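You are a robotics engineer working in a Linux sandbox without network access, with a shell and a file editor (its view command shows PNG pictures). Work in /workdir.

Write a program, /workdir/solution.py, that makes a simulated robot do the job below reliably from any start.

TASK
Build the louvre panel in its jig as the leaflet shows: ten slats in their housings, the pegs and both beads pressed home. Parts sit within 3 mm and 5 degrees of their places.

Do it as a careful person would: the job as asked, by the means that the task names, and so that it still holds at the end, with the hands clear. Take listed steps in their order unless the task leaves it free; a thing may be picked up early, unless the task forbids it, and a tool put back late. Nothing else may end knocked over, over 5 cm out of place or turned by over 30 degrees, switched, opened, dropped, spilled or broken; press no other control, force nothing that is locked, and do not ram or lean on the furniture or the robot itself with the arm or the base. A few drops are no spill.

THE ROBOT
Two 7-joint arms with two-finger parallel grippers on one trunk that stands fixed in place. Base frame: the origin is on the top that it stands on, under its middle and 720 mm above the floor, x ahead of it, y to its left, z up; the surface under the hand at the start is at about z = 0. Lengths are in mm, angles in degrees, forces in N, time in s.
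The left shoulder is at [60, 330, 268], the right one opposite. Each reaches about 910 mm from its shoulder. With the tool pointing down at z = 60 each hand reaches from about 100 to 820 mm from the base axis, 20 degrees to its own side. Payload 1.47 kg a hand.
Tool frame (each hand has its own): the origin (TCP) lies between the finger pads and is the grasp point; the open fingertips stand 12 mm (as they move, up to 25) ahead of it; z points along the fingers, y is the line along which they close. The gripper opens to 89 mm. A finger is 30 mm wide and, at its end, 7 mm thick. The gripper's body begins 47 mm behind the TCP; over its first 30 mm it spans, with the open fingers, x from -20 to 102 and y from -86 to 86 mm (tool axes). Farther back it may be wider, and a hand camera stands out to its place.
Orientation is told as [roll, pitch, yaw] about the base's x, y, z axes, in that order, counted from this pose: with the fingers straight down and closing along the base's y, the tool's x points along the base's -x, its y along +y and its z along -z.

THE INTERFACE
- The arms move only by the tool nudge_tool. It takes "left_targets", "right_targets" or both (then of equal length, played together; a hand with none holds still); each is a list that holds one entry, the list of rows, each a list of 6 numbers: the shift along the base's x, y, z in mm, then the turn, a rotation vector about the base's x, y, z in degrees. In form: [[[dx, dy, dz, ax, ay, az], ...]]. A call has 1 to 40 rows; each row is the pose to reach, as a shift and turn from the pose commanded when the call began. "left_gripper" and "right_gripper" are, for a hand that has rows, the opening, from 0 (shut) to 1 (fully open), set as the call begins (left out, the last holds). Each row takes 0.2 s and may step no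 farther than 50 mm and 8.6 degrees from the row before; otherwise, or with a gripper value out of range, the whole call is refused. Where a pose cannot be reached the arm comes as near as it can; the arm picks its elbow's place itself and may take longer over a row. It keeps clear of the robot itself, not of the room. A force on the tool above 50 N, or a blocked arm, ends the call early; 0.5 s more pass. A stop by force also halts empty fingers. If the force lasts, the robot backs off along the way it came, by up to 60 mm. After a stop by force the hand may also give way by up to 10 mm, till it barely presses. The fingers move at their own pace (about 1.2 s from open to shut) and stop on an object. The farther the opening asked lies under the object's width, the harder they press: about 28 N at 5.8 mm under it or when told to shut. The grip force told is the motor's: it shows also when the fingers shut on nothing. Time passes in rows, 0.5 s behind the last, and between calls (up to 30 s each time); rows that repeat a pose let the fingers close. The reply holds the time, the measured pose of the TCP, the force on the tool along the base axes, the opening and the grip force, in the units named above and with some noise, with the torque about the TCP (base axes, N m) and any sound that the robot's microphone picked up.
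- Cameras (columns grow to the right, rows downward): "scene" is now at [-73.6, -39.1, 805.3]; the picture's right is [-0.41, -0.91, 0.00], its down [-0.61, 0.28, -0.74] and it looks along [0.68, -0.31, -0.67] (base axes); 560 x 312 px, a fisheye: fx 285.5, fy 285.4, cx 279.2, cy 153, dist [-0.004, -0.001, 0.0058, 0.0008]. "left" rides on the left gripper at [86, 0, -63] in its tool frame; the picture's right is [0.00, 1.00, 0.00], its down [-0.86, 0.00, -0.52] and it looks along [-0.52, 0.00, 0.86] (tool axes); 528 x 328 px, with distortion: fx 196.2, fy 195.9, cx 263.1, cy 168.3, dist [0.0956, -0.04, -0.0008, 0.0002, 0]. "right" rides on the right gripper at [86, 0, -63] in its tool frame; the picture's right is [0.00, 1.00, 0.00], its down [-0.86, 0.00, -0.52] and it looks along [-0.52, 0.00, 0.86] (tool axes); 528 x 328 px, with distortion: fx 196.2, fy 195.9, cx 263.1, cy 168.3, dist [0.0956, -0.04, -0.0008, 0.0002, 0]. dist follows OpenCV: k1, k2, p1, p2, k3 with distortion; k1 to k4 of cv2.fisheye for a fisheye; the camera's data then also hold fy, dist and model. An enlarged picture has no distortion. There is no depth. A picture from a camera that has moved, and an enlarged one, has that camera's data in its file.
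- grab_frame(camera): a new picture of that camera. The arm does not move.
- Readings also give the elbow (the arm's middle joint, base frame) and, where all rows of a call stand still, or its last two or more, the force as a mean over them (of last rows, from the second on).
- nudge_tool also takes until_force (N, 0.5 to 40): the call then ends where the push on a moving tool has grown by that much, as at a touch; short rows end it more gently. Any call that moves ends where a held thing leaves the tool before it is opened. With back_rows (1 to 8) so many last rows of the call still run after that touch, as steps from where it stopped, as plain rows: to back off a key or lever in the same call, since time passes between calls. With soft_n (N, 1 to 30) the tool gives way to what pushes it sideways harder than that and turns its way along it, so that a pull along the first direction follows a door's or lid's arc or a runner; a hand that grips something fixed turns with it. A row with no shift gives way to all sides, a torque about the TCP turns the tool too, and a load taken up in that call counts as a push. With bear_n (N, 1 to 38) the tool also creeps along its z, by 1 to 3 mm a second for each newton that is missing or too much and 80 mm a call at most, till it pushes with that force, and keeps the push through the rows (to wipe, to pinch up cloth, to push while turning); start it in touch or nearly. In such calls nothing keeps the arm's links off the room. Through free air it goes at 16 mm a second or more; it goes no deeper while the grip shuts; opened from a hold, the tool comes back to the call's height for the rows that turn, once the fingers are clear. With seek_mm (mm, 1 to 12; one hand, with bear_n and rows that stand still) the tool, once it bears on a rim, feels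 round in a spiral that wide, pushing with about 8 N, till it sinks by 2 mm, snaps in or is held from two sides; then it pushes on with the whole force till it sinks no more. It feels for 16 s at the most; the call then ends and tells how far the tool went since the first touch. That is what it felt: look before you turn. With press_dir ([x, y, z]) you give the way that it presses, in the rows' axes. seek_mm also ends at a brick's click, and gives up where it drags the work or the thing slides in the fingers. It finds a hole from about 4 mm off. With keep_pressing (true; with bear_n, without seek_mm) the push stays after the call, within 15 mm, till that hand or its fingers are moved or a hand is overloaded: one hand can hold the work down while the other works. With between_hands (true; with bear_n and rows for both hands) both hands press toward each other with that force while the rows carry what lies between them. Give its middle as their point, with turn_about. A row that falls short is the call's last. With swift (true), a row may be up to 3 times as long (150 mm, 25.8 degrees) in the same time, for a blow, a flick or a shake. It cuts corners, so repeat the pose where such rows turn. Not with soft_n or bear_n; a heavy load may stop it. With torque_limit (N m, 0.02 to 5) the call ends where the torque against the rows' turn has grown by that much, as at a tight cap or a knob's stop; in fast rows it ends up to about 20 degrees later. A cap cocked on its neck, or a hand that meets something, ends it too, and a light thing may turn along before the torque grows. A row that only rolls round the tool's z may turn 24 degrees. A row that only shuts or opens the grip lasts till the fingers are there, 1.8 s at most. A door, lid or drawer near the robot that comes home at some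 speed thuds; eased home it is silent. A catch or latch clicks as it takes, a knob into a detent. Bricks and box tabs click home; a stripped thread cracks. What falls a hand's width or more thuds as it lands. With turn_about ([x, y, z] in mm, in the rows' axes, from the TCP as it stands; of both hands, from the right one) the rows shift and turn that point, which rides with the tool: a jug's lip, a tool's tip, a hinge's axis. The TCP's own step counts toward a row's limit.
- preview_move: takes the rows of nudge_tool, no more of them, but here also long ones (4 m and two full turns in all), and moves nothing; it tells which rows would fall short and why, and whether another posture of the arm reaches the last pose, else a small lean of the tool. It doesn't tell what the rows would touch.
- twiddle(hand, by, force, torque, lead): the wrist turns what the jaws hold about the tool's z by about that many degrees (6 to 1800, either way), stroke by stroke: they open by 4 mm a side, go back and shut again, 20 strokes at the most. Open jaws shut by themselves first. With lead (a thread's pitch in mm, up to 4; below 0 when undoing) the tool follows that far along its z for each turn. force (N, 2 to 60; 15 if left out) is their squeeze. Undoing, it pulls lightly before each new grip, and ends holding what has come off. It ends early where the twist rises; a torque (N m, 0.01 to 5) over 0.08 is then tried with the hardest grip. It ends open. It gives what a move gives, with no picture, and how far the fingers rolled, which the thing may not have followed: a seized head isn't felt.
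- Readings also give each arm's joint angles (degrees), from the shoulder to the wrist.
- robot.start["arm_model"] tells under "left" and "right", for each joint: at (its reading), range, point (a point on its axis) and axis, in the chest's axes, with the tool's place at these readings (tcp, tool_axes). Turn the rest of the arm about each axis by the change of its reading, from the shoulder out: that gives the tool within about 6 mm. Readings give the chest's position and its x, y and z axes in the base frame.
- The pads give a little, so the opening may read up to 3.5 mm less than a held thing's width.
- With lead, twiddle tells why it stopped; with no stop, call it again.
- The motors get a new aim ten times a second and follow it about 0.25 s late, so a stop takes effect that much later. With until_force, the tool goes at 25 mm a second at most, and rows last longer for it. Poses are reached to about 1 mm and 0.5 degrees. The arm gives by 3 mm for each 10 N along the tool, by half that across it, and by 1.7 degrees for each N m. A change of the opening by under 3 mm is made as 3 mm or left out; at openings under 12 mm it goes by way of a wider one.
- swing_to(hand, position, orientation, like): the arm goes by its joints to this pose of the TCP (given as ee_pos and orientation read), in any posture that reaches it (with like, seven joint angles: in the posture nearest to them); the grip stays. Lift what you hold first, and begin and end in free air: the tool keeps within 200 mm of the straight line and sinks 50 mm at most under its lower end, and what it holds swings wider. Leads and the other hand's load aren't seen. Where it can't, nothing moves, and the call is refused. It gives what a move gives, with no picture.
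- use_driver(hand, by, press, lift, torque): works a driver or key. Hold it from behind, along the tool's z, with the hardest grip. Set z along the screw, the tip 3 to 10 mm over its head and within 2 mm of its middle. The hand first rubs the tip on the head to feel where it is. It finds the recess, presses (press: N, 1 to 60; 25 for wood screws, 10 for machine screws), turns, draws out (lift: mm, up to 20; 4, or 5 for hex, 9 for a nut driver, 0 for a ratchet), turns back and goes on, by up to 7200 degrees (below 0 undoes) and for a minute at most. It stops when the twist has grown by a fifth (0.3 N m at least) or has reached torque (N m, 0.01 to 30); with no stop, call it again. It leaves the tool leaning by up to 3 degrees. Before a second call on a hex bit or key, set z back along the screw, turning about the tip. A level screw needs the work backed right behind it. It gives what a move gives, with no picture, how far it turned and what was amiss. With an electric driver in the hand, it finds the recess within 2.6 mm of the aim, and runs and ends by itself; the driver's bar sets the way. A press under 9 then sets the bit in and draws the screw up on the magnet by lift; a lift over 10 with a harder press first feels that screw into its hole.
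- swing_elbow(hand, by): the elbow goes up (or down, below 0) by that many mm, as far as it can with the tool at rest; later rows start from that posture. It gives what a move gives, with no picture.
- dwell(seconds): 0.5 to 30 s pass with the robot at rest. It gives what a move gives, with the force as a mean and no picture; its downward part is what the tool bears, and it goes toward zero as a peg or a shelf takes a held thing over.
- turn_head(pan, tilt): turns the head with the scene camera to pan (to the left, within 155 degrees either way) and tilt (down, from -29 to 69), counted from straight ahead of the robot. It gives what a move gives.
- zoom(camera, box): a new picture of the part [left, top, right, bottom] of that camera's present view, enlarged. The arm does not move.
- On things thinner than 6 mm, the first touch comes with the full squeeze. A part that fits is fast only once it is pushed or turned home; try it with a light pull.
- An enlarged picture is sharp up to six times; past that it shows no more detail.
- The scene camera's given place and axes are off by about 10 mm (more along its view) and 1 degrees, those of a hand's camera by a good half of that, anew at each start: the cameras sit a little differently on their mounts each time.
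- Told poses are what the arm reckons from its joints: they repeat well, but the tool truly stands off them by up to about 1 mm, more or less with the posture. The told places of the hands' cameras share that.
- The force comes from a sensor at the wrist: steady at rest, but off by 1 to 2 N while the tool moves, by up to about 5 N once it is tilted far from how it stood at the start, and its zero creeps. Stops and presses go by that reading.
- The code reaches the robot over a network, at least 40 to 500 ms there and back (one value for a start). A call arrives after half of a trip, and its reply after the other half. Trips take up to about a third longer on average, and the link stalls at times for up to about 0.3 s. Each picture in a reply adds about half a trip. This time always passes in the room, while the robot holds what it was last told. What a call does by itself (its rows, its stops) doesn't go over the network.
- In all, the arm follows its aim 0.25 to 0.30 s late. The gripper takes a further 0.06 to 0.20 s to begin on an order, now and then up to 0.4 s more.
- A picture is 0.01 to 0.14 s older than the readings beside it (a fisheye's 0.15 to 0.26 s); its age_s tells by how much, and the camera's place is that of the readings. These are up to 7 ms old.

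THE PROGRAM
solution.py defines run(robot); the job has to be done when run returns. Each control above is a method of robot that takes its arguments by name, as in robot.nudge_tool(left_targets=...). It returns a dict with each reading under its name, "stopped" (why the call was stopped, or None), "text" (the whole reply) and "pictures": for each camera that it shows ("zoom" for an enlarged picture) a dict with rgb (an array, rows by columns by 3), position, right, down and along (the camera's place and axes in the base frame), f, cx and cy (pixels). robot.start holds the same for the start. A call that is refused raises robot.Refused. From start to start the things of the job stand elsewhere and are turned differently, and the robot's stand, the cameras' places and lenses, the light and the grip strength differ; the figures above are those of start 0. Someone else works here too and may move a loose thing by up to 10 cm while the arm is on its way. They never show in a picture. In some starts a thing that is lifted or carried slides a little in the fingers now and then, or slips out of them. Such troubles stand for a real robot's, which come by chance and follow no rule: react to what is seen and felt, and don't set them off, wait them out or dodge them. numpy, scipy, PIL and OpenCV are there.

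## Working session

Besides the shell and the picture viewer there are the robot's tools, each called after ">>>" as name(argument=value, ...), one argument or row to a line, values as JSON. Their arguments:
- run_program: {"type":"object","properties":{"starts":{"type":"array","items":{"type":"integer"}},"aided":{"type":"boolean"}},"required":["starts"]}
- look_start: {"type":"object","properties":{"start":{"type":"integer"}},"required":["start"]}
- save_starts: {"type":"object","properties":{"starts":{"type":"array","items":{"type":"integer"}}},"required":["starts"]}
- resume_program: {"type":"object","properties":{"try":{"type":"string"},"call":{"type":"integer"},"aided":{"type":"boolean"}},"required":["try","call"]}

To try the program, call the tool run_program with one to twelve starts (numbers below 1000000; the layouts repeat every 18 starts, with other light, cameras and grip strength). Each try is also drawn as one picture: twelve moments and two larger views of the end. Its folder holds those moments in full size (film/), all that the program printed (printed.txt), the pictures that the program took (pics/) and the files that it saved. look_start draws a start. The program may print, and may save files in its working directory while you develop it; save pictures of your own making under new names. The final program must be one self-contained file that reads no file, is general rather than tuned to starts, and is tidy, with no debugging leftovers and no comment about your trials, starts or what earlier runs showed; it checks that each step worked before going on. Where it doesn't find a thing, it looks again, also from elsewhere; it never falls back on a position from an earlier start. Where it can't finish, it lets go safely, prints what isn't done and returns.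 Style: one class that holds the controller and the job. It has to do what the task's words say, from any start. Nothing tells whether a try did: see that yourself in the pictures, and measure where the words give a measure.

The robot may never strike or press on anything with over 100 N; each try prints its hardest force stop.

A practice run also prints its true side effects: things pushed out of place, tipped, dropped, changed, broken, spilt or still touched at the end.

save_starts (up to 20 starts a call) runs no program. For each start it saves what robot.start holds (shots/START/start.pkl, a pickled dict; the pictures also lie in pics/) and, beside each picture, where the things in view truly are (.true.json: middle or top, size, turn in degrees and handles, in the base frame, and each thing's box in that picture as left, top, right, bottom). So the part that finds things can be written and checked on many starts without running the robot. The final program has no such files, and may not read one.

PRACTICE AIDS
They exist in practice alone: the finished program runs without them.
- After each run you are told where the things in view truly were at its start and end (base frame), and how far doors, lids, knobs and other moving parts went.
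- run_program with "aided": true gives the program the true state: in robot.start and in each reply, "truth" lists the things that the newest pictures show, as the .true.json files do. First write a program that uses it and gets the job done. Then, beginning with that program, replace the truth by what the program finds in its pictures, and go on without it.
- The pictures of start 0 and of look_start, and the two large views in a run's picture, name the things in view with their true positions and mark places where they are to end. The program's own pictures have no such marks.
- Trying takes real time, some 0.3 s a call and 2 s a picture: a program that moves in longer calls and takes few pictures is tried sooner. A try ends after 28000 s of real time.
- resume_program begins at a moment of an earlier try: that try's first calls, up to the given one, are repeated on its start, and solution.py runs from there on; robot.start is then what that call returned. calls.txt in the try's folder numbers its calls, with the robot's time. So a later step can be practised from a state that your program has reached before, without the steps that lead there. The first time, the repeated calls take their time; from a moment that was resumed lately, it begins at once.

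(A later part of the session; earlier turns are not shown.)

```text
press r [584.9, -199.1, 62.5] [1.3, -1.3, -89.8] F [0.2, 0.1, 3.0] T [-0.02, 0.07, -0.02] w 0.0 0.1 J [6, 26, 10, 112, -8, 42, -70] row 9 (right hand): the force on the tool passed its limit a ['stops so far: 2, the hardest at 50 N']
 r [582.8, -199.6, 130.6] [1.2, -1.1, -89.9] F [0.4, -0.1, -1.0] T [0.03, 0.06, -0.02] w 0.0 0.1 J [4, 19, 11, 110, -6, 51, -71]  ['stops so far: 2, the hardest at 50 N']
 r [583.6, -199.7, 130.9] [1.2, -1.2, -89.9] F [0.1, -0.1, -0.4] T [0.03, 0.0, -0.01] w 0.0 0.1 J [4, 19, 11, 110, -6, 51, -71]  ['stops so far: 2, the hardest at 50 N']
 r [523.0, -488.2, 169.5] [-0.3, -0.2, -179.9] F [0.7, 0.2, -0.7] T [-0.02, 0.1, -0.03] w 42.5 0.2 J [-10, 8, -9, 118, 2, 55, -20]  ['stops so far: 2, the hardest at 50 N']
PICK ('cover bead', [523.0, -364.0, 26.0], -180.0, 0)
 r [523.1, -363.3, 97.3] [-0.1, -0.3, 180.0] F [0.4, -0.3, -0.6] T [0.07, 0.07, -0.02] w 42.5 0.0 J [-1, 10, -3, 128, 1, 42, -5]  ['stops so far: 2, the hardest at 50 N']
 r [524.8, -365.7, 55.1] [-0.4, 0.0, 179.9] F [1.9, -2.1, 2.5] T [0.14, 0.14, -0.01] w 43.7 0.1 J [-2, 16, -2, 129, 2, 35, -6]  ['stops so far: 2, the hardest at 50 N']
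grip r [525.3, -368.2, 59.7] [0.2, 0.2, 179.8] F [-2.7, -5.3, 13.7] T [-0.12, 0.24, 0.08] w 0.0 22.2 J [-2, 15, -3, 129, 1, 36, -5]  ['stops so far: 2, the hardest at 50 N']
!!MISSED
 r [523.1, -364.0, 132.3] [0.2, 0.2, -179.7] F [0.1, -0.1, -0.5] T [0.03, 0.02, -0.01] w 42.1 0.1 J [-1, 6, -3, 127, 0, 47, -5]  ['stops so far: 2, the hardest at 50 N']
 r [496.8, -198.9, 249.7] [0.3, 0.0, -180.0] F [-0.1, -0.1, -0.3] T [0.03, -0.01, -0.01] w 42.1 0.0 J [9, -3, 7, 117, 0, 66, 16]  ['stops so far: 2, the hardest at 50 N']
[('closing stile', [661.0, -167.0, 32.0], 111.0, 0), ('louvre rail', [524.0, -38.0, 41.0], -69.0, 5), ('louvre rail', [473.0, -329.0, 45.0], 91.0, 49), ('louvre slat', [497.0, -183.0, 43.0], 180.0, 90), ('louvre slat', [502.0, -226.0, 40.0], 157.0, 86), ('louvre slat', [496.0, -254.0, 41.0], 114.0, 69), ('louvre slat', [496.0, -285.0, 34.0], 111.0, 64), ('louvre slat', [493.0, -307.0, 36.0], 100.0, 41), ('louvre slat', [509.0, -102.0, 22.0], -103.0, 90), ('louvre slat', [505.0, -139.0, 22.0], -147.0, 90), ('louvre slat', [505.0, -140.0, 28.0], -171.0, 90), ('louvre slat', [505.0, -177.0, 22.0], 90.0, 90), ('louvre slat', [500.0, -202.0, 30.0], 147.0, 90), ('cover bead', [584.0, -191.0, 30.0], -88.0, 40), ('oak peg', [523.0, -397.0, 21.0], -3.0, 85), ('oak peg', [600.0, -8.0, 43.0], 116.0, 0)]

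start 4: the program ran to its end; ended at 370 s after 263 calls; force stops 0; side effects: none; picture: runs/015_start4/film.png
truly, at the start (base frame, mm): closing stile middle [660.0, -227.0, 32.0], turned 90.0 degrees; louvre rail middle [377.0, -668.0, 32.0], turned -71.0 degrees; louvre rail middle [467.0, -580.0, 32.0], turned 90.0 degrees; louvre slat middle [607.0, 18.0, 33.0], turned 90.0 degrees; louvre slat middle [607.0, 65.0, 33.0], turned 90.0 degrees; louvre slat middle [607.0, 112.0, 33.0], turned 90.0 degrees; louvre slat middle [607.0, 159.0, 33.0], turned 90.0 degrees; louvre slat middle [607.0, 206.0, 33.0], turned 90.0 degrees; louvre slat middle [437.0, 18.0, 33.0], turned 90.0 degrees; louvre slat middle [437.0, 65.0, 33.0], turned 90.0 degrees; louvre slat middle [437.0, 112.0, 33.0], turned 90.0 degrees; louvre slat middle [437.0, 159.0, 33.0], turned 90.0 degrees; louvre slat middle [437.0, 206.0, 33.0], turned 90.0 degrees; cover bead middle [522.0, -517.0, 26.0], turned -180.0 degrees; oak peg middle [637.0, -667.0, 39.0], turned 90.0 degrees; oak peg middle [637.0, -631.0, 39.0], turned 90.0 degrees
truly, at the end (base frame, mm): closing stile middle [572.0, -283.0, 43.0], turned 86.0 degrees; louvre rail middle [466.0, -494.0, 49.0], turned -92.0 degrees; louvre rail middle [501.0, -104.0, 43.0], turned 84.0 degrees; louvre slat middle [506.0, -305.0, 22.0], turned 166.0 degrees; louvre slat middle [496.0, -415.0, 40.0], turned -14.0 degrees; louvre slat middle [489.0, -394.0, 42.0], turned 166.0 degrees; louvre slat middle [504.0, -340.0, 48.0], turned -11.0 degrees; louvre slat middle [500.0, -396.0, 56.0], turned 4.0 degrees; louvre slat middle [436.0, 18.0, 33.0], turned 90.0 degrees; louvre slat middle [436.0, 64.0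, 33.0], turned 90.0 degrees; louvre slat middle [437.0, 114.0, 33.0], turned 90.0 degrees; louvre slat middle [436.0, 159.0, 33.0], turned 90.0 degrees; louvre slat middle [436.0, 206.0, 33.0], turned 90.0 degrees; cover bead middle [522.0, -517.0, 26.0], turned -179.0 degrees; oak peg middle [568.0, -571.0, 21.0], turned 11.0 degrees; oak peg middle [583.0, -113.0, 42.0], turned 88.0 degrees
'hardest press of base, trunk or arm so far: 41 N', 'stops so far: 1']
open r [419.9, -299.8, 71.5] [-0.1, 0.0, -90.0] F [0.4, -0.5, 0.0] T [0.09, 0.04, -0.03] w 43.2 0.3 J [3, -4, 2, 151, 0, 33, -85]  ['hardest press of base, trunk or arm so far: 41 N', 'stops so far: 1']
 r [420.4, -299.5, 121.5] [0.1, 0.0, -90.1] F [0.1, -0.5, -0.2] T [0.08, 0.01, -0.04] w 41.9 0.0 J [3, -11, 2, 148, 0, 43, -86]  ['hardest press of base, trunk or arm so far: 41 N', 'stops so far: 1']
 r [420.2, -299.3, 99.5] [-0.2, 0.0, -90.0] F [0.1, -0.6, 0.1] T [0.09, 0.01, -0.02] w 0.0 22.4 J [3, -8, 2, 149, 0, 39, -85]  ['hardest press of base, trunk or arm so far: 41 N', 'stops so far: 1']
touch r [420.5, -299.2, 73.9] [-0.2, 0.0, -90.0] F [0.3, -0.8, 1.0] T [0.12, 0.08, -0.02] w 0.0 21.5 J [3, -4, 2, 150, 0, 34, -85] row 14 (right hand): TOUCH; the ['hardest press of base, trunk or arm so far: 41 N', 'stops so far: 1']
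press r [420.6, -299.2, 73.8] [0.7, 0.1, -90.0] F [-1.3, -0.6, 36.9] T [0.05, 0.15, -0.03] w 0.0 21.8 J [3, -4, 2, 151, 0, 32, -85]  ['hardest press of base, trunk or arm so far: 41 N', 'stops so far: 1']
 r [409.7, -299.4, 124.2] [-0.7, 0.1, -90.0] F [0.0, -0.5, 0.4] T [0.1, 0.0, -0.03] w 0.0 22.6 J [3, -13, 2, 149, 1, 44, -86]  ['hardest press of base, trunk or arm so far: 41 N', 'stops so far: 1']
 r [409.6, -299.4, 124.0] [-0.9, 0.1, -90.0] F [0.1, -0.5, 0.0] T [0.09, 0.02, -0.03] w 0.0 22.5 J [3, -13, 2, 149, 1, 45, -86]  ['hardest press of base, trunk or arm so far: 41 N', 'stops so far: 1']
 r [497.9, -298.7, 250.3] [-0.1, -0.3, -179.8] F [0.5, -0.4, 0.1] T [0.06, 0.06, -0.04] w 0.0 22.8 J [-5, -6, 8, 120, 1, 66, 3]  ['hardest press of base, trunk or arm so far: 41 N', 'stops so far: 1']
[('closing stile', [572.0, -283.0, 43.0], 86.0, 3), ('louvre rail', [466.0, -494.0, 49.0], -92.0, 24), ('louvre rail', [501.0, -104.0, 43.0], 84.0, 6), ('louvre slat', [506.0, -305.0, 22.0], 166.0, 90), ('louvre slat', [496.0, -415.0, 40.0], -14.0, 83), ('louvre slat', [489.0, -394.0, 42.0], 166.0, 100), ('louvre slat', [504.0, -340.0, 48.0], -11.0, 80), ('louvre slat', [500.0, -396.0, 56.0], 4.0, 87), ('louvre slat', [436.0, 18.0, 33.0], 90.0, 0), ('louvre slat', [436.0, 64.0, 33.0], 90.0, 8), ('louvre slat', [437.0, 114.0, 33.0], 90.0, 8), ('louvre slat', [436.0, 159.0, 33.0], 90.0, 0), ('louvre slat', [436.0, 206.0, 33.0], 90.0, 0), ('cover bead', [522.0, -517.0, 26.0], -179.0, 0), ('oak peg', [568.0, -571.0, 21.0], 11.0, 85), ('oak peg', [583.0, -113.0, 42.0], 88.0, 4)]

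start 6: the program ran to its end; ended at 450 s after 318 calls; force stops 1, the hardest at 50 N; side effects: none; picture: runs/015_start6/film.png
truly, at the start (base frame, mm): closing stile middle [660.0, -127.0, 32.0], turned 90.0 degrees; louvre rail middle [389.0, -555.0, 32.0], turned -97.0 degrees; louvre rail middle [467.0, -480.0, 32.0], turned 90.0 degrees; louvre slat middle [607.0, 118.0, 33.0], turned 90.0 degrees; louvre slat middle [607.0, 165.0, 33.0], turned 90.0 degrees; louvre slat middle [607.0, 212.0, 33.0], turned 90.0 degrees; louvre slat middle [607.0, 259.0, 33.0], turned 90.0 degrees; louvre slat middle [607.0, 306.0, 33.0], turned 90.0 degrees; louvre slat middle [437.0, 118.0, 33.0], turned 90.0 degrees; louvre slat middle [437.0, 165.0, 33.0], turned 90.0 degrees; louvre slat middle [437.0, 212.0, 33.0], turned 90.0 degrees; louvre slat middle [437.0, 259.0, 33.0], turned 90.0 degrees; louvre slat middle [437.0, 306.0, 33.0], turned 90.0 degrees; cover bead middle [522.0, -417.0, 26.0], turned -180.0 degrees; oak peg middle [637.0, -567.0, 39.0], turned 90.0 degrees; oak peg middle [637.0, -531.0, 39.0], turned 90.0 degrees
truly, at the end (base frame, mm): closing stile middle [596.0, -186.0, 43.0], turned 93.0 degrees; louvre rail middle [484.0, -350.0, 52.0], turned -94.0 degrees; louvre rail middle [506.0, -20.0, 43.0], turned 93.0 degrees; louvre slat middle [506.0, -206.0, 29.0], turned 81.0 degrees; louvre slat middle [506.0, -228.0, 27.0], turned 81.0 degrees; louvre slat middle [506.0, -245.0, 27.0], turned 81.0 degrees; louvre slat middle [495.0, -290.0, 27.0], turned -180.0 degrees; louvre slat middle [489.0, -329.0, 27.0], turned 96.0 degrees; louvre slat middle [500.0, -90.0, 32.0], turned 87.0 degrees; louvre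 slat middle [496.0, -113.0, 37.0], turned 157.0 degrees; louvre slat middle [497.0, -116.0, 43.0], turned 157.0 degrees; louvre slat middle [499.0, -153.0, 38.0], turned 131.0 degrees; louvre slat middle [500.0, -170.0, 41.0], turned 124.0 degrees; cover bead middle [610.0, -201.0, 62.0], turned -101.0 degrees; oak peg middle [548.0, -358.0, 75.0], turned 164.0 degrees; oak peg middle [588.0, -16.0, 42.0], turned 91.0 degrees
112.6] [-0.2, -0.1, -90.1] F [-0.3, -0.2, 0.4] T [0.03, -0.04, 0.0] w 0.0 18.1 J [11, -6, 9, 144, 1, 42, -71]  
 r [420.8, -199.2, 90.6] [-0.3, -0.2, -90.1] F [-0.6, -0.2, 0.4] T [0.01, -0.09, 0.0] w 0.0 19.1 J [11, -2, 9, 145, 0, 38, -70]  
!!SLID bead [181.  -2.  -2.] -103.0 5
touch r [421.6, -198.8, 81.6] [-0.2, -0.1, -90.1] F [-0.4, -0.2, 0.5] T [0.01, -0.06, 0.0] w 0.0 19.1 J [11, -1, 9, 145, 0, 36, -70] row 7 (right hand): TOUCH; the  
open r [420.4, -199.0, 82.1] [-0.3, -0.2, -90.1] F [-0.4, 0.0, 0.3] T [-0.02, -0.05, 0.0] w 41.6 0.1 J [11, -1, 9, 146, 0, 36, -70]  
 r [420.4, -199.5, 132.1] [-0.2, -0.1, -90.1] F [-0.3, 0.2, 0.0] T [-0.05, -0.05, 0.01] w 41.6 0.2 J [11, -8, 9, 143, 2, 46, -71]  
 r [420.1, -198.9, 100.4] [0.0, 0.0, -90.1] F [-0.2, -0.1, 0.5] T [0.01, -0.03, -0.01] w 0.0 22.4 J [11, -4, 9, 145, 1, 39, -71]  
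touch r [420.5, -198.7, 73.0] [0.0, 0.0, -90.1] F [-0.5, 0.0, 1.0] T [-0.01, -0.07, 0.01] w 0.0 22.0 J [11, 0, 9, 146, 0, 34, -70] row 14 (right hand): TOUCH; the 
press r [421.1, -198.7, 72.9] [0.4, 0.1, -90.1] F [-1.4, -0.8, 36.5] T [-0.04, 0.03, 0.01] w 0.0 21.9 J [11, 0, 9, 146, 0, 33, -70]  
 r [418.0, -199.5, 73.1] [0.0, 0.0, -90.2] F [-0.5, 0.2, 0.4] T [-0.04, -0.07, 0.0] w 0.0 22.7 J [11, 0, 9, 147, 0, 34, -70] row 2 (right hand): the force on the tool passed its limit a ['stops so far: 1, the hardest at 50 N']
 r [418.9, -199.3, 73.0] [0.0, 0.0, -90.2] F [-0.4, -0.2, 0.4] T [0.02, -0.06, 0.0] w 0.0 22.6 J [11, 0, 9, 146, 0, 34, -70]  ['stops so far: 1, the hardest at 50 N']
 r [496.7, -199.0, 250.4] [-0.1, 0.2, 179.9] F [-0.4, -0.1, 0.4] T [0.01, -0.05, 0.0] w 0.0 22.6 J [6, -4, 10, 117, 1, 66, 16]  ['stops so far: 1, the hardest at 50 N']
[('closing stile', [596.0, -186.0, 43.0], 93.0, 3), ('louvre rail', [484.0, -350.0, 52.0], -94.0, 0), ('louvre rail', [506.0, -20.0, 43.0], 93.0, 6), ('louvre slat', [506.0, -206.0, 29.0], 81.0, 61), ('louvre slat', [506.0, -228.0, 27.0], 81.0, 70), ('louvre slat', [506.0, -245.0, 27.0], 81.0, 70), ('louvre slat', [495.0, -290.0, 27.0], -180.0, 90), ('louvre slat', [489.0, -329.0, 27.0], 96.0, 64), ('louvre slat', [500.0, -90.0, 32.0], 87.0, 46), ('louvre slat', [496.0, -113.0, 37.0], 157.0, 90), ('louvre slat', [497.0, -116.0, 43.0], 157.0, 87), ('louvre slat', [499.0, -153.0, 38.0], 131.0, 80), ('louvre slat', [500.0, -170.0, 41.0], 124.0, 79), ('cover bead', [610.0, -201.0, 62.0], -101.0, 5), ('oak peg', [548.0, -358.0, 75.0], 164.0, 85), ('oak peg', [588.0, -16.0, 42.0], 91.0, 4)]

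start 7: the program ran to its end; ended at 489 s after 307 calls; force stops 0; side effects: none; picture: runs/015_start7/film.png
truly, at the start (base frame, mm): closing stile middle [660.0, -127.0, 32.0], turned 90.0 degrees; louvre rail middle [395.0, -562.0, 32.0], turned -86.0 degrees; louvre rail middle [467.0, -480.0, 32.0], turned 90.0 degrees; louvre slat middle [607.0, 118.0, 33.0], turned 90.0 degrees; louvre slat middle [607.0, 165.0, 33.0], turned 90.0 degrees; louvre slat middle [607.0, 212.0, 33.0], turned 90.0 degrees; louvre slat middle [607.0, 259.0, 33.0], turned 90.0 degrees; louvre slat middle [607.0, 306.0, 33.0], turned 90.0 degrees; louvre slat middle [437.0, 118.0, 33.0], turned 90.0 degrees; louvre slat middle [437.0, 165.0, 33.0], turned 90.0 degrees; louvre slat middle [437.0, 212.0, 33.0], turned 90.0 degrees; louvre slat middle [437.0, 259.0, 33.0], turned 90.0 degrees; louvre slat middle [437.0, 306.0, 33.0], turned 90.0 degrees; cover bead middle [522.0, -417.0, 26.0], turned -180.0 degrees; oak peg middle [637.0, -567.0, 39.0], turned 90.0 degrees; oak peg middle [637.0, -531.0, 39.0], turned 90.0 degrees
truly, at the end (base frame, mm): closing stile middle [586.0, -190.0, 43.0], turned 86.0 degrees; louvre rail middle [477.0, -334.0, 55.0], turned -99.0 degrees; louvre rail middle [508.0, -32.0, 42.0], turned 108.0 degrees; louvre slat middle [497.0, -195.0, 58.0], turned -12.0 degrees; louvre slat middle [473.0, -468.0, 24.0], turned 86.0 degrees; louvre slat middle [505.0, -459.0, 18.0], turned 77.0 degrees; louvre slat middle [336.0, -247.0, 14.0], turned -180.0 degrees; louvre slat middle [399.0, -240.0, 55.0], turned 59.0 degrees; louvre slat middle [506.0, -74.0, 39.0], turned -7.0 degrees; louvre slat middle [497.0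, -147.0, 32.0], turned 87.0 degrees; louvre slat middle [425.0, -361.0, 38.0], turned 94.0 degrees; louvre slat middle [493.0, -266.0, 60.0], turned 148.0 degrees; louvre slat middle [437.0, 306.0, 33.0], turned 90.0 degrees; cover bead middle [413.0, -202.0, 68.0], turned -112.0 degrees; oak peg middle [641.0, -31.0, 21.0], turned 86.0 degrees; cover bead middle [557.0, -358.0, 26.0], turned 6.0 degrees
 
lift r [520.7, -417.1, 111.6] [-0.1, 0.1, 179.9] F [-0.6, 0.3, -0.7] T [-0.03, -0.11, 0.0] w 25.9 27.6 J [-7, 9, -4, 127, 1, 44, -11]  
 r [420.6, -198.9, 112.1] [-0.1, 0.0, -90.0] F [-0.6, 0.5, -0.3] T [-0.07, -0.11, -0.01] w 25.9 27.9 J [9, -6, 11, 144, 2, 42, -71]  
 r [420.8, -198.5, 97.1] [-0.1, -0.3, -90.0] F [-5.8, -0.8, 16.0] T [-0.28, 0.07, -0.05] w 25.9 27.9 J [9, -4, 11, 145, 1, 39, -70]  
!!SLID bead [1. 1. 8.] -90.0 2
touch r [420.6, -198.8, 97.7] [-0.1, 0.3, -90.0] F [-1.6, 0.2, 3.3] T [0.07, -0.07, -0.05] w 25.9 27.7 J [9, -4, 11, 145, 2, 39, -71] row 3 (right hand): TOUCH; the  
open r [420.0, -199.0, 96.7] [0.1, 0.1, -90.0] F [-1.0, 0.1, 0.1] T [-0.02, -0.16, -0.01] w 42.2 0.0 J [9, -4, 11, 145, 1, 38, -71]  
 r [419.8, -199.5, 147.6] [0.2, 0.1, -90.0] F [-0.7, 0.1, -0.4] T [-0.02, -0.1, -0.01] w 42.2 0.0 J [9, -10, 11, 142, 3, 48, -72]  
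 r [421.7, -197.3, 106.5] [0.3, -0.5, -90.1] F [-4.7, 0.8, 15.0] T [-0.26, 0.01, -0.05] w 0.0 16.1 J [9, -5, 11, 144, 1, 40, -70]  
touch r [420.5, -198.0, 106.7] [0.0, -0.4, -90.1] F [-0.9, 0.9, 2.1] T [-0.07, -0.09, -0.03] w 0.0 20.2 J [9, -5, 11, 144, 1, 40, -70] row 3 (right hand): TOUCH; the  
press r [423.0, -196.7, 101.2] [1.3, -0.9, -90.5] F [-4.6, 0.6, 39.8] T [-0.09, -0.04, -0.14] w 0.0 22.1 J [9, -4, 12, 145, -1, 38, -68]  
 r [413.5, -200.6, 149.9] [-0.6, -1.4, -90.3] F [-0.3, 0.1, -0.3] T [-0.04, -0.04, 0.0] w 0.0 20.2 J [10, -11, 11, 142, 1, 50, -70]  
 r [413.9, -200.6, 150.3] [-0.7, -1.5, -90.3] F [-0.7, 0.1, 0.1] T [-0.02, -0.09, 0.0] w 0.0 19.5 J [10, -11, 11, 142, 1, 50, -70]  
 r [497.6, -198.7, 250.1] [0.2, -0.1, -180.0] F [-0.9, 0.0, -0.1] T [0.0, -0.15, 0.0] w 0.0 20.0 J [2, -3, 14, 117, 1, 66, 16]  
[('closing stile', [586.0, -190.0, 43.0], 86.0, 3), ('louvre rail', [477.0, -334.0, 55.0], -99.0, 25), ('louvre rail', [508.0, -32.0, 42.0], 108.0, 5), ('louvre slat', [497.0, -195.0, 58.0], -12.0, 91), ('louvre slat', [473.0, -468.0, 24.0], 86.0, 90), ('louvre slat', [505.0, -459.0, 18.0], 77.0, 90), ('louvre slat', [336.0, -247.0, 14.0], -180.0, 75), ('louvre slat', [399.0, -240.0, 55.0], 59.0, 89), ('louvre slat', [506.0, -74.0, 39.0], -7.0, 95), ('louvre slat', [497.0, -147.0, 32.0], 87.0, 46), ('louvre slat', [425.0, -361.0, 38.0], 94.0, 83), ('louvre slat', [493.0, -266.0, 60.0], 148.0, 88), ('louvre slat', [437.0, 306.0, 33.0], 90.0, 0), ('cover bead', [413.0, -202.0, 68.0], -112.0, 6), ('oak peg', [641.0, -31.0, 21.0], 86.0, 85), ('cover bead', [557.0, -358.0, 26.0], 6.0, 3)]

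start 8: the program ran to its end; ended at 640 s after 345 calls; force stops 2, the hardest at 50 N; side effects: none; picture: runs/015_start8/film.png
truly, at the start (base frame, mm): closing stile middle [660.0, -127.0, 32.0], turned 90.0 degrees; louvre rail middle [416.0, -563.0, 32.0], turned -83.0 degrees; louvre rail middle [467.0, -480.0, 32.0], turned 90.0 degrees; louvre slat middle [607.0, 118.0, 33.0], turned 90.0 degrees; louvre slat middle [607.0, 165.0, 33.0], turned 90.0 degrees; louvre slat middle [607.0, 212.0, 33.0], turned 90.0 degrees; louvre slat middle [607.0, 259.0, 33.0], turned 90.0 degrees; louvre slat middle [607.0, 306.0, 33.0], turned 90.0 degrees; louvre slat middle [437.0, 118.0, 33.0], turned 90.0 degrees; louvre slat middle [437.0, 165.0, 33.0], turned 90.0 degrees; louvre slat middle [437.0, 212.0, 33.0], turned 90.0 degrees; louvre slat middle [437.0, 259.0, 33.0], turned 90.0 degrees; louvre slat middle [437.0, 306.0, 33.0], turned 90.0 degrees; cover bead middle [437.0, -417.0, 26.0], turned 175.0 degrees; oak peg middle [637.0, -567.0, 39.0], turned 90.0 degrees; oak peg middle [637.0, -531.0, 39.0], turned 90.0 degrees
truly, at the end (base frame, mm): closing stile middle [580.0, -127.0, 32.0], turned 90.0 degrees; louvre rail middle [497.0, -298.0, 32.0], turned -89.0 degrees; louvre rail middle [497.0, 39.0, 42.0], turned 93.0 degrees; louvre slat middle [497.0, -171.0, 32.0], turned 90.0 degrees; louvre slat middle [497.0, -199.0, 32.0], turned 90.0 degrees; louvre slat middle [496.0, -227.0, 32.0], turned 90.0 degrees; louvre slat middle [496.0, -255.0, 32.0], turned 90.0 degrees; louvre slat middle [497.0, -257.0, 52.0], turned -8.0 degrees; louvre slat middle [498.0, -24.0, 40.0], turned 90.0 degrees; louvre slat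 middle [497.0, -59.0, 32.0], turned 90.0 degrees; louvre slat middle [497.0, -87.0, 32.0], turned 90.0 degrees; louvre slat middle [497.0, -115.0, 32.0], turned 90.0 degrees; louvre slat middle [497.0, -143.0, 32.0], turned 90.0 degrees; cover bead middle [416.0, -165.0, 57.0], turned -90.0 degrees; oak peg middle [580.0, 43.0, 41.0], turned 92.0 degrees; cover bead middle [575.0, -164.0, 58.0], turned -90.0 degrees
, 143, 0, 37, -65]  ['stops so far: 2, the hardest at 50 N']
inhand bead [0. 0. 0.] -90.0 1
touch r [420.5, -162.6, 83.9] [0.2, 0.5, -90.0] F [-0.5, -1.0, 0.1] T [0.25, -0.07, 0.01] w 25.8 27.5 J [15, 0, 10, 143, 0, 36, -66] row 6 (right hand): TOUCH; the  ['stops so far: 2, the hardest at 50 N']
open r [420.4, -163.5, 83.8] [0.0, 0.1, -90.0] F [-0.3, -0.7, -0.2] T [0.1, -0.04, 0.0] w 42.2 0.0 J [15, 1, 10, 143, 0, 36, -65]  ['stops so far: 2, the hardest at 50 N']
 r [419.8, -162.9, 133.7] [0.0, 0.1, -90.0] F [-0.1, -0.6, -0.5] T [0.08, 0.01, 0.0] w 42.2 0.0 J [15, -6, 10, 140, 2, 46, -66]  ['stops so far: 2, the hardest at 50 N']
 r [420.3, -162.8, 100.1] [-0.1, 0.1, -90.0] F [-0.3, -0.8, -0.6] T [0.11, -0.04, 0.01] w 0.0 22.3 J [15, -2, 10, 142, 1, 40, -66]  ['stops so far: 2, the hardest at 50 N']
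touch r [420.9, -162.5, 90.9] [-0.2, 0.1, -90.0] F [-0.3, -0.7, 0.4] T [0.07, -0.04, 0.02] w 0.0 21.4 J [15, 0, 10, 142, 0, 38, -65] row 7 (right hand): TOUCH; the  ['stops so far: 2, the hardest at 50 N']
press r [420.5, -162.5, 90.7] [0.6, 0.1, -90.0] F [-0.5, -0.9, 37.1] T [-0.05, 0.02, 0.03] w 0.0 22.5 J [15, -1, 10, 143, 0, 37, -65]  ['stops so far: 2, the hardest at 50 N']
 r [410.3, -166.6, 138.9] [-0.9, -0.7, -90.0] F [-0.1, -0.7, -0.5] T [0.1, -0.03, 0.0] w 0.0 23.2 J [15, -8, 10, 141, 2, 48, -66]  ['stops so far: 2, the hardest at 50 N']
 r [410.3, -166.5, 138.6] [-1.1, -0.7, -90.0] F [-0.2, -0.6, -0.3] T [0.08, -0.04, 0.0] w 0.0 22.5 J [15, -8, 10, 141, 2, 48, -66]  ['stops so far: 2, the hardest at 50 N']
 r [497.4, -163.3, 250.2] [0.1, -0.2, 179.9] F [-0.2, -0.3, -0.8] T [0.05, -0.03, -0.01] w 0.0 22.8 J [9, -1, 12, 114, 0, 67, 21]  ['stops so far: 2, the hardest at 50 N']
[('closing stile', [580.0, -127.0, 32.0], 90.0, 0), ('louvre rail', [497.0, -298.0, 32.0], -89.0, 0), ('louvre rail', [497.0, 39.0, 42.0], 93.0, 6), ('louvre slat', [497.0, -171.0, 32.0], 90.0, 46), ('louvre slat', [497.0, -199.0, 32.0], 90.0, 46), ('louvre slat', [496.0, -227.0, 32.0], 90.0, 46), ('louvre slat', [496.0, -255.0, 32.0], 90.0, 46), ('louvre slat', [497.0, -257.0, 52.0], -8.0, 90), ('louvre slat', [498.0, -24.0, 40.0], 90.0, 47), ('louvre slat', [497.0, -59.0, 32.0], 90.0, 46), ('louvre slat', [497.0, -87.0, 32.0], 90.0, 46), ('louvre slat', [497.0, -115.0, 32.0], 90.0, 46), ('louvre slat', [497.0, -143.0, 32.0], 90.0, 46), ('cover bead', [416.0, -165.0, 57.0], -90.0, 34), ('oak peg', [580.0, 43.0, 41.0], 92.0, 1), ('cover bead', [575.0, -164.0, 58.0], -90.0, 0)]

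start 9: the program ran to its end; ended at 120 s after 72 calls; force stops 0; side effects: none; picture: runs/015_start9/film.png
truly, at the start (base frame, mm): closing stile middle [660.0, -127.0, 32.0], turned 90.0 degrees; louvre rail middle [445.0, -559.0, 32.0], turned 92.0 degrees; louvre rail middle [467.0, -480.0, 32.0], turned 90.0 degrees; louvre slat middle [607.0, 118.0, 33.0], turned 90.0 degrees; louvre slat middle [607.0, 165.0, 33.0], turned 90.0 degrees; louvre slat middle [607.0, 212.0, 33.0], turned 90.0 degrees; louvre slat middle [607.0, 259.0, 33.0], turned 90.0 degrees; louvre slat middle [607.0, 306.0, 33.0], turned 90.0 degrees; louvre slat middle [437.0, 118.0, 33.0], turned 90.0 degrees; louvre slat middle [437.0, 165.0, 33.0], turned 90.0 degrees; louvre slat middle [437.0, 212.0, 33.0], turned 90.0 degrees; louvre slat middle [437.0, 259.0, 33.0], turned 90.0 degrees; louvre slat middle [437.0, 306.0, 33.0], turned 90.0 degrees; cover bead middle [522.0, -417.0, 26.0], turned -180.0 degrees; oak peg middle [637.0, -567.0, 39.0], turned 90.0 degrees; oak peg middle [637.0, -531.0, 39.0], turned 90.0 degrees
truly, at the end (base frame, mm): closing stile middle [579.0, -199.0, 43.0], turned 90.0 degrees; louvre rail middle [465.0, -361.0, 52.0], turned 81.0 degrees; louvre rail middle [467.0, -480.0, 32.0], turned 90.0 degrees; louvre slat middle [607.0, 118.0, 33.0], turned 90.0 degrees; louvre slat middle [607.0, 165.0, 33.0], turned 90.0 degrees; louvre slat middle [607.0, 212.0, 33.0], turned 90.0 degrees; louvre slat middle [607.0, 259.0, 33.0], turned 90.0 degrees; louvre slat middle [607.0, 306.0, 33.0], turned 90.0 degrees; louvre slat middle [437.0, 118.0, 33.0], turned 90.0 degrees; louvre slat middle [437.0, 165.0, 33.0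], turned 90.0 degrees; louvre slat middle [437.0, 212.0, 33.0], turned 90.0 degrees; louvre slat middle [437.0, 259.0, 33.0], turned 90.0 degrees; louvre slat middle [437.0, 306.0, 33.0], turned 90.0 degrees; cover bead middle [522.0, -417.0, 26.0], turned -180.0 degrees; cover bead middle [538.0, -368.0, 26.0], turned 2.0 degrees; hinge stile middle [412.0, -127.0, 33.0], turned 90.0 degrees
.] 90.0 0
 r [578.9, -198.5, 74.5] [0.0, 0.1, -90.0] F [0.0, -0.1, -1.6] T [0.01, 0.01, 0.0] w 36.1 27.9 J [3, 24, 12, 112, -7, 44, -71]  
place r [579.0, -199.2, 64.9] [0.1, -0.4, -90.0] F [-0.4, -0.3, -1.2] T [0.02, -0.04, 0.0] w 36.1 28.1 J [5, 25, 10, 113, -7, 43, -71] row 8 (right hand): TOUCH; the  
 r [579.1, -199.1, 64.9] [0.1, -0.4, -90.0] F [-0.1, -0.1, 0.1] T [0.02, -0.02, 0.0] w 50.5 0.1 J [5, 25, 10, 112, -7, 43, -71]  
 r [578.6, -199.4, 144.1] [0.1, 0.0, -90.0] F [-0.1, -0.3, -0.7] T [0.05, 0.01, -0.01] w 50.5 0.1 J [4, 18, 11, 109, -4, 54, -73]  
 r [466.4, -552.4, 170.3] [0.0, -0.1, -180.0] F [0.1, -0.1, 0.4] T [0.01, 0.03, -0.01] w 56.2 0.1 J [-17, 3, -12, 124, 1, 54, -29]  
PICK ('louvre rail', [445.0, -559.0, 32.0], 92.0, 0)
 r [445.3, -558.9, 99.2] [-0.1, -0.3, -177.9] F [0.2, 0.1, 0.2] T [-0.03, 0.03, -0.01] w 56.2 0.1 J [-18, 7, -13, 131, 2, 42, -34]  
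 r [445.1, -558.8, 54.5] [0.1, -0.1, -178.0] F [0.1, 0.2, 0.4] T [-0.03, 0.01, 0.0] w 56.2 0.1 J [-18, 13, -12, 133, 5, 34, -36]  
grip r [445.1, -558.7, 54.6] [0.2, 0.0, -178.0] F [-0.1, 0.3, 0.6] T [-0.02, 0.04, 0.0] w 39.5 27.6 J [-18, 13, -12, 133, 5, 34, -36]  
lift r [445.6, -558.3, 104.4] [0.2, 0.0, -178.0] F [0.3, 0.0, -1.1] T [0.0, 0.04, -0.01] w 39.5 27.4 J [-18, 6, -13, 132, 2, 42, -34]  
 r [476.9, -238.7, 104.1] [0.0, 0.2, -179.4] F [0.4, 0.2, 0.1] T [-0.02, 0.04, 0.0] w 2.7 1.8 J [5, 3, 8, 136, -1, 41, 12] row 8 (right hand): the held thing left the tool; the comman 
!!LOST rail stopped in row 8 (right hand): the held thing left the tool; the commanded pose is now the measured one
 r [476.6, -238.8, 224.6] [-0.1, 0.3, -179.4] F [0.2, 0.1, 0.0] T [-0.02, 0.05, -0.02] w 0.0 22.9 J [5, -8, 7, 126, 1, 61, 11]  
!! [('closing stile', [579.0, -199.0, 43.0], 90.0, 3), ('louvre rail', [465.0, -361.0, 52.0], 81.0, 3), ('louvre rail', [467.0, -480.0, 32.0], 90.0, 0), ('louvre slat', [607.0, 118.0, 33.0], 90.0, 0), ('louvre slat', [607.0, 165.0, 33.0], 90.0, 0), ('louvre slat', [607.0, 212.0, 33.0], 90.0, 0), ('louvre slat', [607.0, 259.0, 33.0], 90.0, 0), ('louvre slat', [607.0, 306.0, 33.0], 90.0, 0), ('louvre slat', [437.0, 118.0, 33.0], 90.0, 0), ('louvre slat', [437.0, 165.0, 33.0], 90.0, 0), ('louvre slat', [437.0, 212.0, 33.0], 90.0, 0), ('louvre slat', [437.0, 259.0, 33.0], 90.0, 0), ('louvre slat', [437.0, 306.0, 33.0], 90.0, 0), ('cover bead', [522.0, -417.0, 26.0], -180.0, 0), ('cover bead', [538.0, -368.0, 26.0], 2.0, 0), ('hinge stile', [412.0, -127.0, 33.0], 90.0, 0)]

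start 12: the program ran to its end; ended at 397 s after 299 calls; force stops 0; side effects: none; picture: runs/015_start12/film.png
truly, at the start (base frame, mm): closing stile middle [680.0, -103.0, 32.0], turned -81.0 degrees; louvre rail middle [467.0, -552.0, 32.0], turned 90.0 degrees; louvre rail middle [467.0, -480.0, 32.0], turned 90.0 degrees; louvre slat middle [607.0, 118.0, 33.0], turned 90.0 degrees; louvre slat middle [607.0, 165.0, 33.0], turned 90.0 degrees; louvre slat middle [607.0, 212.0, 33.0], turned 90.0 degrees; louvre slat middle [607.0, 259.0, 33.0], turned 90.0 degrees; louvre slat middle [607.0, 306.0, 33.0], turned 90.0 degrees; louvre slat middle [437.0, 118.0, 33.0], turned 90.0 degrees; louvre slat middle [437.0, 165.0, 33.0], turned 90.0 degrees; louvre slat middle [437.0, 212.0, 33.0], turned 90.0 degrees; louvre slat middle [437.0, 259.0, 33.0], turned 90.0 degrees; louvre slat middle [437.0, 306.0, 33.0], turned 90.0 degrees; cover bead middle [522.0, -417.0, 26.0], turned -180.0 degrees; oak peg middle [637.0, -567.0, 39.0], turned 90.0 degrees; oak peg middle [637.0, -531.0, 39.0], turned 90.0 degrees
truly, at the end (base frame, mm): closing stile middle [597.0, -191.0, 43.0], turned 88.0 degrees; louvre rail middle [521.0, -21.0, 42.0], turned 90.0 degrees; louvre rail middle [484.0, -349.0, 52.0], turned 83.0 degrees; louvre slat middle [506.0, -193.0, 25.0], turned 89.0 degrees; louvre slat middle [498.0, -233.0, 36.0], turned -180.0 degrees; louvre slat middle [497.0, -292.0, 27.0], turned -180.0 degrees; louvre slat middle [501.0, -315.0, 38.0], turned 91.0 degrees; louvre slat middle [607.0, 306.0, 33.0], turned 90.0 degrees; louvre slat middle [506.0, -65.0, 22.0], turned -105.0 degrees; louvre slat middle [508.0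, -105.0, 22.0], turned 114.0 degrees; louvre slat middle [507.0, -132.0, 25.0], turned 84.0 degrees; louvre slat middle [506.0, -160.0, 26.0], turned 87.0 degrees; louvre slat middle [437.0, 306.0, 33.0], turned 90.0 degrees; cover bead middle [417.0, -201.0, 60.0], turned -95.0 degrees; oak peg middle [511.0, -423.0, 21.0], turned 169.0 degrees; oak peg middle [604.0, -21.0, 42.0], turned 85.0 degrees
7, 112.4] [-0.1, -0.1, 179.9] F [-0.9, 0.3, -0.2] T [-0.03, -0.11, 0.01] w 26.0 28.1 J [30, 12, -42, 126, 12, 45, -19]  
 r [419.9, -198.7, 112.4] [0.2, 0.4, -90.1] F [0.1, 0.0, 0.5] T [0.01, 0.03, 0.02] w 26.0 27.9 J [45, -7, -25, 145, -4, 41, -67]  
 r [421.2, -199.2, 93.8] [0.3, -0.7, -90.4] F [-1.2, 0.0, 7.8] T [-0.34, -0.03, -0.14] w 26.0 28.2 J [45, -3, -25, 145, -4, 38, -67]  
inhand bead [ 1. -1.  1.] -91.0 2
touch r [421.2, -199.0, 93.6] [0.1, -0.3, -90.3] F [-0.4, 0.1, 2.9] T [-0.08, -0.04, -0.03] w 26.0 28.0 J [45, -3, -25, 145, -3, 38, -68] row 3 (right hand): TOUCH; the  
open r [420.0, -199.3, 93.3] [0.1, 0.2, -89.8] F [-0.5, 0.2, 0.6] T [-0.03, -0.07, 0.01] w 42.0 0.1 J [45, -4, -25, 146, -2, 38, -69]  
 r [420.2, -198.7, 143.0] [0.1, 0.2, -89.8] F [-0.2, 0.0, 0.4] T [0.0, -0.03, 0.01] w 42.0 0.0 J [44, -10, -24, 142, -6, 47, -66]  
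 r [420.3, -199.3, 99.6] [-0.1, -0.3, -90.3] F [-0.5, 0.0, 1.0] T [0.02, -0.09, 0.01] w 0.0 22.5 J [44, -4, -24, 145, -3, 39, -67]  
touch r [420.6, -199.1, 97.0] [-0.1, -0.3, -90.3] F [-0.8, 0.4, 1.5] T [-0.04, -0.05, 0.02] w 0.0 21.7 J [44, -4, -24, 145, -3, 39, -67] row 3 (right hand): TOUCH; the  
press r [424.4, -195.8, 92.8] [0.9, -3.7, -90.5] F [-1.8, 2.0, 36.3] T [-0.05, -0.02, -0.06] w 0.0 21.8 J [45, -2, -23, 144, -7, 39, -62]  
 r [414.4, -201.8, 143.5] [-0.5, -4.4, -90.5] F [-0.5, 0.2, 0.6] T [-0.01, -0.07, 0.01] w 0.0 22.2 J [44, -10, -22, 141, -10, 50, -61]  
 r [414.5, -201.9, 143.4] [-0.6, -4.5, -90.5] F [-0.6, 0.0, 0.4] T [0.02, -0.08, 0.01] w 0.0 22.2 J [44, -10, -22, 141, -10, 50, -61]  
 r [497.8, -198.6, 250.6] [-0.2, -0.3, -180.0] F [-0.7, 0.1, 0.3] T [-0.01, -0.1, 0.0] w 0.0 22.5 J [35, -3, -18, 117, -1, 67, 17]  
[('closing stile', [597.0, -191.0, 43.0], 88.0, 3), ('louvre rail', [521.0, -21.0, 42.0], 90.0, 6), ('louvre rail', [484.0, -349.0, 52.0], 83.0, 4), ('louvre slat', [506.0, -193.0, 25.0], 89.0, 78), ('louvre slat', [498.0, -233.0, 36.0], -180.0, 90), ('louvre slat', [497.0, -292.0, 27.0], -180.0, 90), ('louvre slat', [501.0, -315.0, 38.0], 91.0, 48), ('louvre slat', [607.0, 306.0, 33.0], 90.0, 0), ('louvre slat', [506.0, -65.0, 22.0], -105.0, 90), ('louvre slat', [508.0, -105.0, 22.0], 114.0, 90), ('louvre slat', [507.0, -132.0, 25.0], 84.0, 77), ('louvre slat', [506.0, -160.0, 26.0], 87.0, 77), ('louvre slat', [437.0, 306.0, 33.0], 90.0, 0), ('cover bead', [417.0, -201.0, 60.0], -95.0, 4), ('oak peg', [511.0, -423.0, 21.0], 169.0, 85), ('oak peg', [604.0, -21.0, 42.0], 85.0, 4)]

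start 13: the program crashed; ended at 133 s after 71 calls; force stops 0; side effects: none; picture: runs/015_start13/film.png
truly, at the start (base frame, mm): closing stile middle [660.0, -127.0, 32.0], turned 90.0 degrees; louvre rail middle [426.0, -580.0, 32.0], turned 69.0 degrees; louvre rail middle [467.0, -480.0, 32.0], turned 90.0 degrees; louvre slat middle [607.0, 118.0, 33.0], turned 90.0 degrees; louvre slat middle [607.0, 165.0, 33.0], turned 90.0 degrees; louvre slat middle [607.0, 212.0, 33.0], turned 90.0 degrees; louvre slat middle [607.0, 259.0, 33.0], turned 90.0 degrees; louvre slat middle [607.0, 306.0, 33.0], turned 90.0 degrees; louvre slat middle [437.0, 118.0, 33.0], turned 90.0 degrees; louvre slat middle [437.0, 165.0, 33.0], turned 90.0 degrees; louvre slat middle [437.0, 212.0, 33.0], turned 90.0 degrees; louvre slat middle [437.0, 259.0, 33.0], turned 90.0 degrees; louvre slat middle [437.0, 306.0, 33.0], turned 90.0 degrees; cover bead middle [522.0, -417.0, 26.0], turned -180.0 degrees; oak peg middle [637.0, -567.0, 39.0], turned 90.0 degrees; oak peg middle [637.0, -531.0, 39.0], turned 90.0 degrees
truly, at the end (base frame, mm): closing stile middle [580.0, -199.0, 43.0], turned 90.0 degrees; louvre rail middle [423.0, -600.0, 28.0], turned 72.0 degrees; louvre rail middle [467.0, -480.0, 32.0], turned 90.0 degrees; louvre slat middle [607.0, 118.0, 33.0], turned 90.0 degrees; louvre slat middle [607.0, 165.0, 33.0], turned 90.0 degrees; louvre slat middle [607.0, 212.0, 33.0], turned 90.0 degrees; louvre slat middle [607.0, 259.0, 33.0], turned 90.0 degrees; louvre slat middle [607.0, 306.0, 33.0], turned 90.0 degrees; louvre slat middle [437.0, 118.0, 33.0], turned 90.0 degrees; louvre slat middle [437.0, 165.0, 33.0],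 turned 90.0 degrees; louvre slat middle [437.0, 212.0, 33.0], turned 90.0 degrees; louvre slat middle [437.0, 259.0, 33.0], turned 90.0 degrees; louvre slat middle [437.0, 306.0, 33.0], turned 90.0 degrees; cover bead middle [522.0, -417.0, 26.0], turned -180.0 degrees; cover bead middle [522.0, -363.0, 26.0], turned -180.0 degrees; pink cloth middle [320.0, 457.0, 21.0], its own corners [[422.0, 506.0, 1.0], [315.0, 480.0, 1.0], [178.0, 382.0, 1.0], [339.0, 522.0, 5.0]], 26% lying open
, -0.2, -1.9] T [0.03, -0.04, -0.01] w 35.8 28.5 J [-9, 26, 25, 112, -15, 45, -66]  
place r [579.0, -199.8, 65.2] [-0.1, -0.4, -90.1] F [-0.3, -0.2, -1.5] T [-0.01, -0.05, 0.0] w 35.8 27.9 J [-8, 27, 24, 112, -16, 44, -65] row 7 (right hand): TOUCH; the  
 r [579.2, -199.5, 65.1] [-0.1, 0.1, -90.1] F [-0.3, -0.2, 0.0] T [0.03, -0.05, -0.01] w 50.6 0.0 J [-9, 27, 24, 112, -16, 44, -65]  
 r [578.5, -199.3, 145.4] [0.0, 0.1, -90.1] F [-0.1, 0.0, 0.1] T [0.0, -0.02, -0.01] w 50.6 0.1 J [-11, 19, 27, 109, -10, 54, -68]  
 r [466.9, -551.9, 169.8] [-0.1, 0.0, 179.9] F [-0.3, 0.0, -0.3] T [0.0, -0.03, -0.01] w 56.3 0.1 J [-32, 3, 3, 124, 0, 54, -28]  
PICK ('louvre rail', [426.0, -580.0, 32.0], 69.0, 0)
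 r [425.8, -580.2, 98.6] [0.0, -0.2, 159.2] F [-0.3, -0.3, -0.1] T [0.05, -0.04, -0.01] w 56.3 0.1 J [-34, 6, 0, 133, 0, 41, -14]  
 r [425.8, -580.3, 53.4] [0.0, -0.1, 158.8] F [-0.3, -0.1, -0.2] T [0.02, -0.04, 0.0] w 56.3 0.1 J [-34, 12, -1, 134, 0, 34, -13]  
grip r [425.8, -580.2, 53.8] [0.1, -0.1, 158.8] F [-0.4, -0.3, 0.4] T [0.04, -0.05, 0.0] w 39.7 27.6 J [-34, 12, -1, 134, 0, 34, -13]  
lift r [426.1, -579.7, 104.1] [0.1, -0.1, 158.8] F [-0.2, -0.2, 0.1] T [0.04, -0.03, -0.01] w 7.0 1.6 J [-33, 6, -1, 132, 0, 42, -13] row 4 (right hand): the held thing left the tool; the comman 
!!LOST rail stopped in row 4 (right hand): the held thing left the tool; the commanded pose is now the measured one
 r [425.3, -579.4, 223.7] [0.1, 0.0, 158.9] F [-0.2, -0.2, -0.4] T [0.04, -0.02, -0.01] w 0.0 22.8 J [-33, -5, -1, 123, 0, 62, -13]  
Traceback (most recent call last):
  File "solution.py", line 136, in run
    g=pick(h,'rail',F+np.r_[guess,0],22,56,50)
  File "solution.py", line 118, in pick
    if lost(b.by(h,[0,0,lift],step=15,tag='lift'),name): return None
       ~~~~^^^^^^^^^^^^^^^^^^^^^^^^^^^^^^^^^^^^^^^^^^^^
  File "solution.py", line 100, in lost
    print('!!LOST',tag,r['stopped']); t=look(h); b.by(h,[0,0,120]); print('!!',[short(x) for x in look(h)]); return True
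                                                                                ~~~~~^^^
  File "solution.py", line 78, in short
    def short(x): return x and (x['name'],x['centre'],x['yaw'],x['tilt'])
                                                      ~^^^^^^^
KeyError: 'yaw'

start 14: the program ran to its end; ended at 391 s after 227 calls; force stops 0; side effects: none; picture: runs/015_start14/film.png
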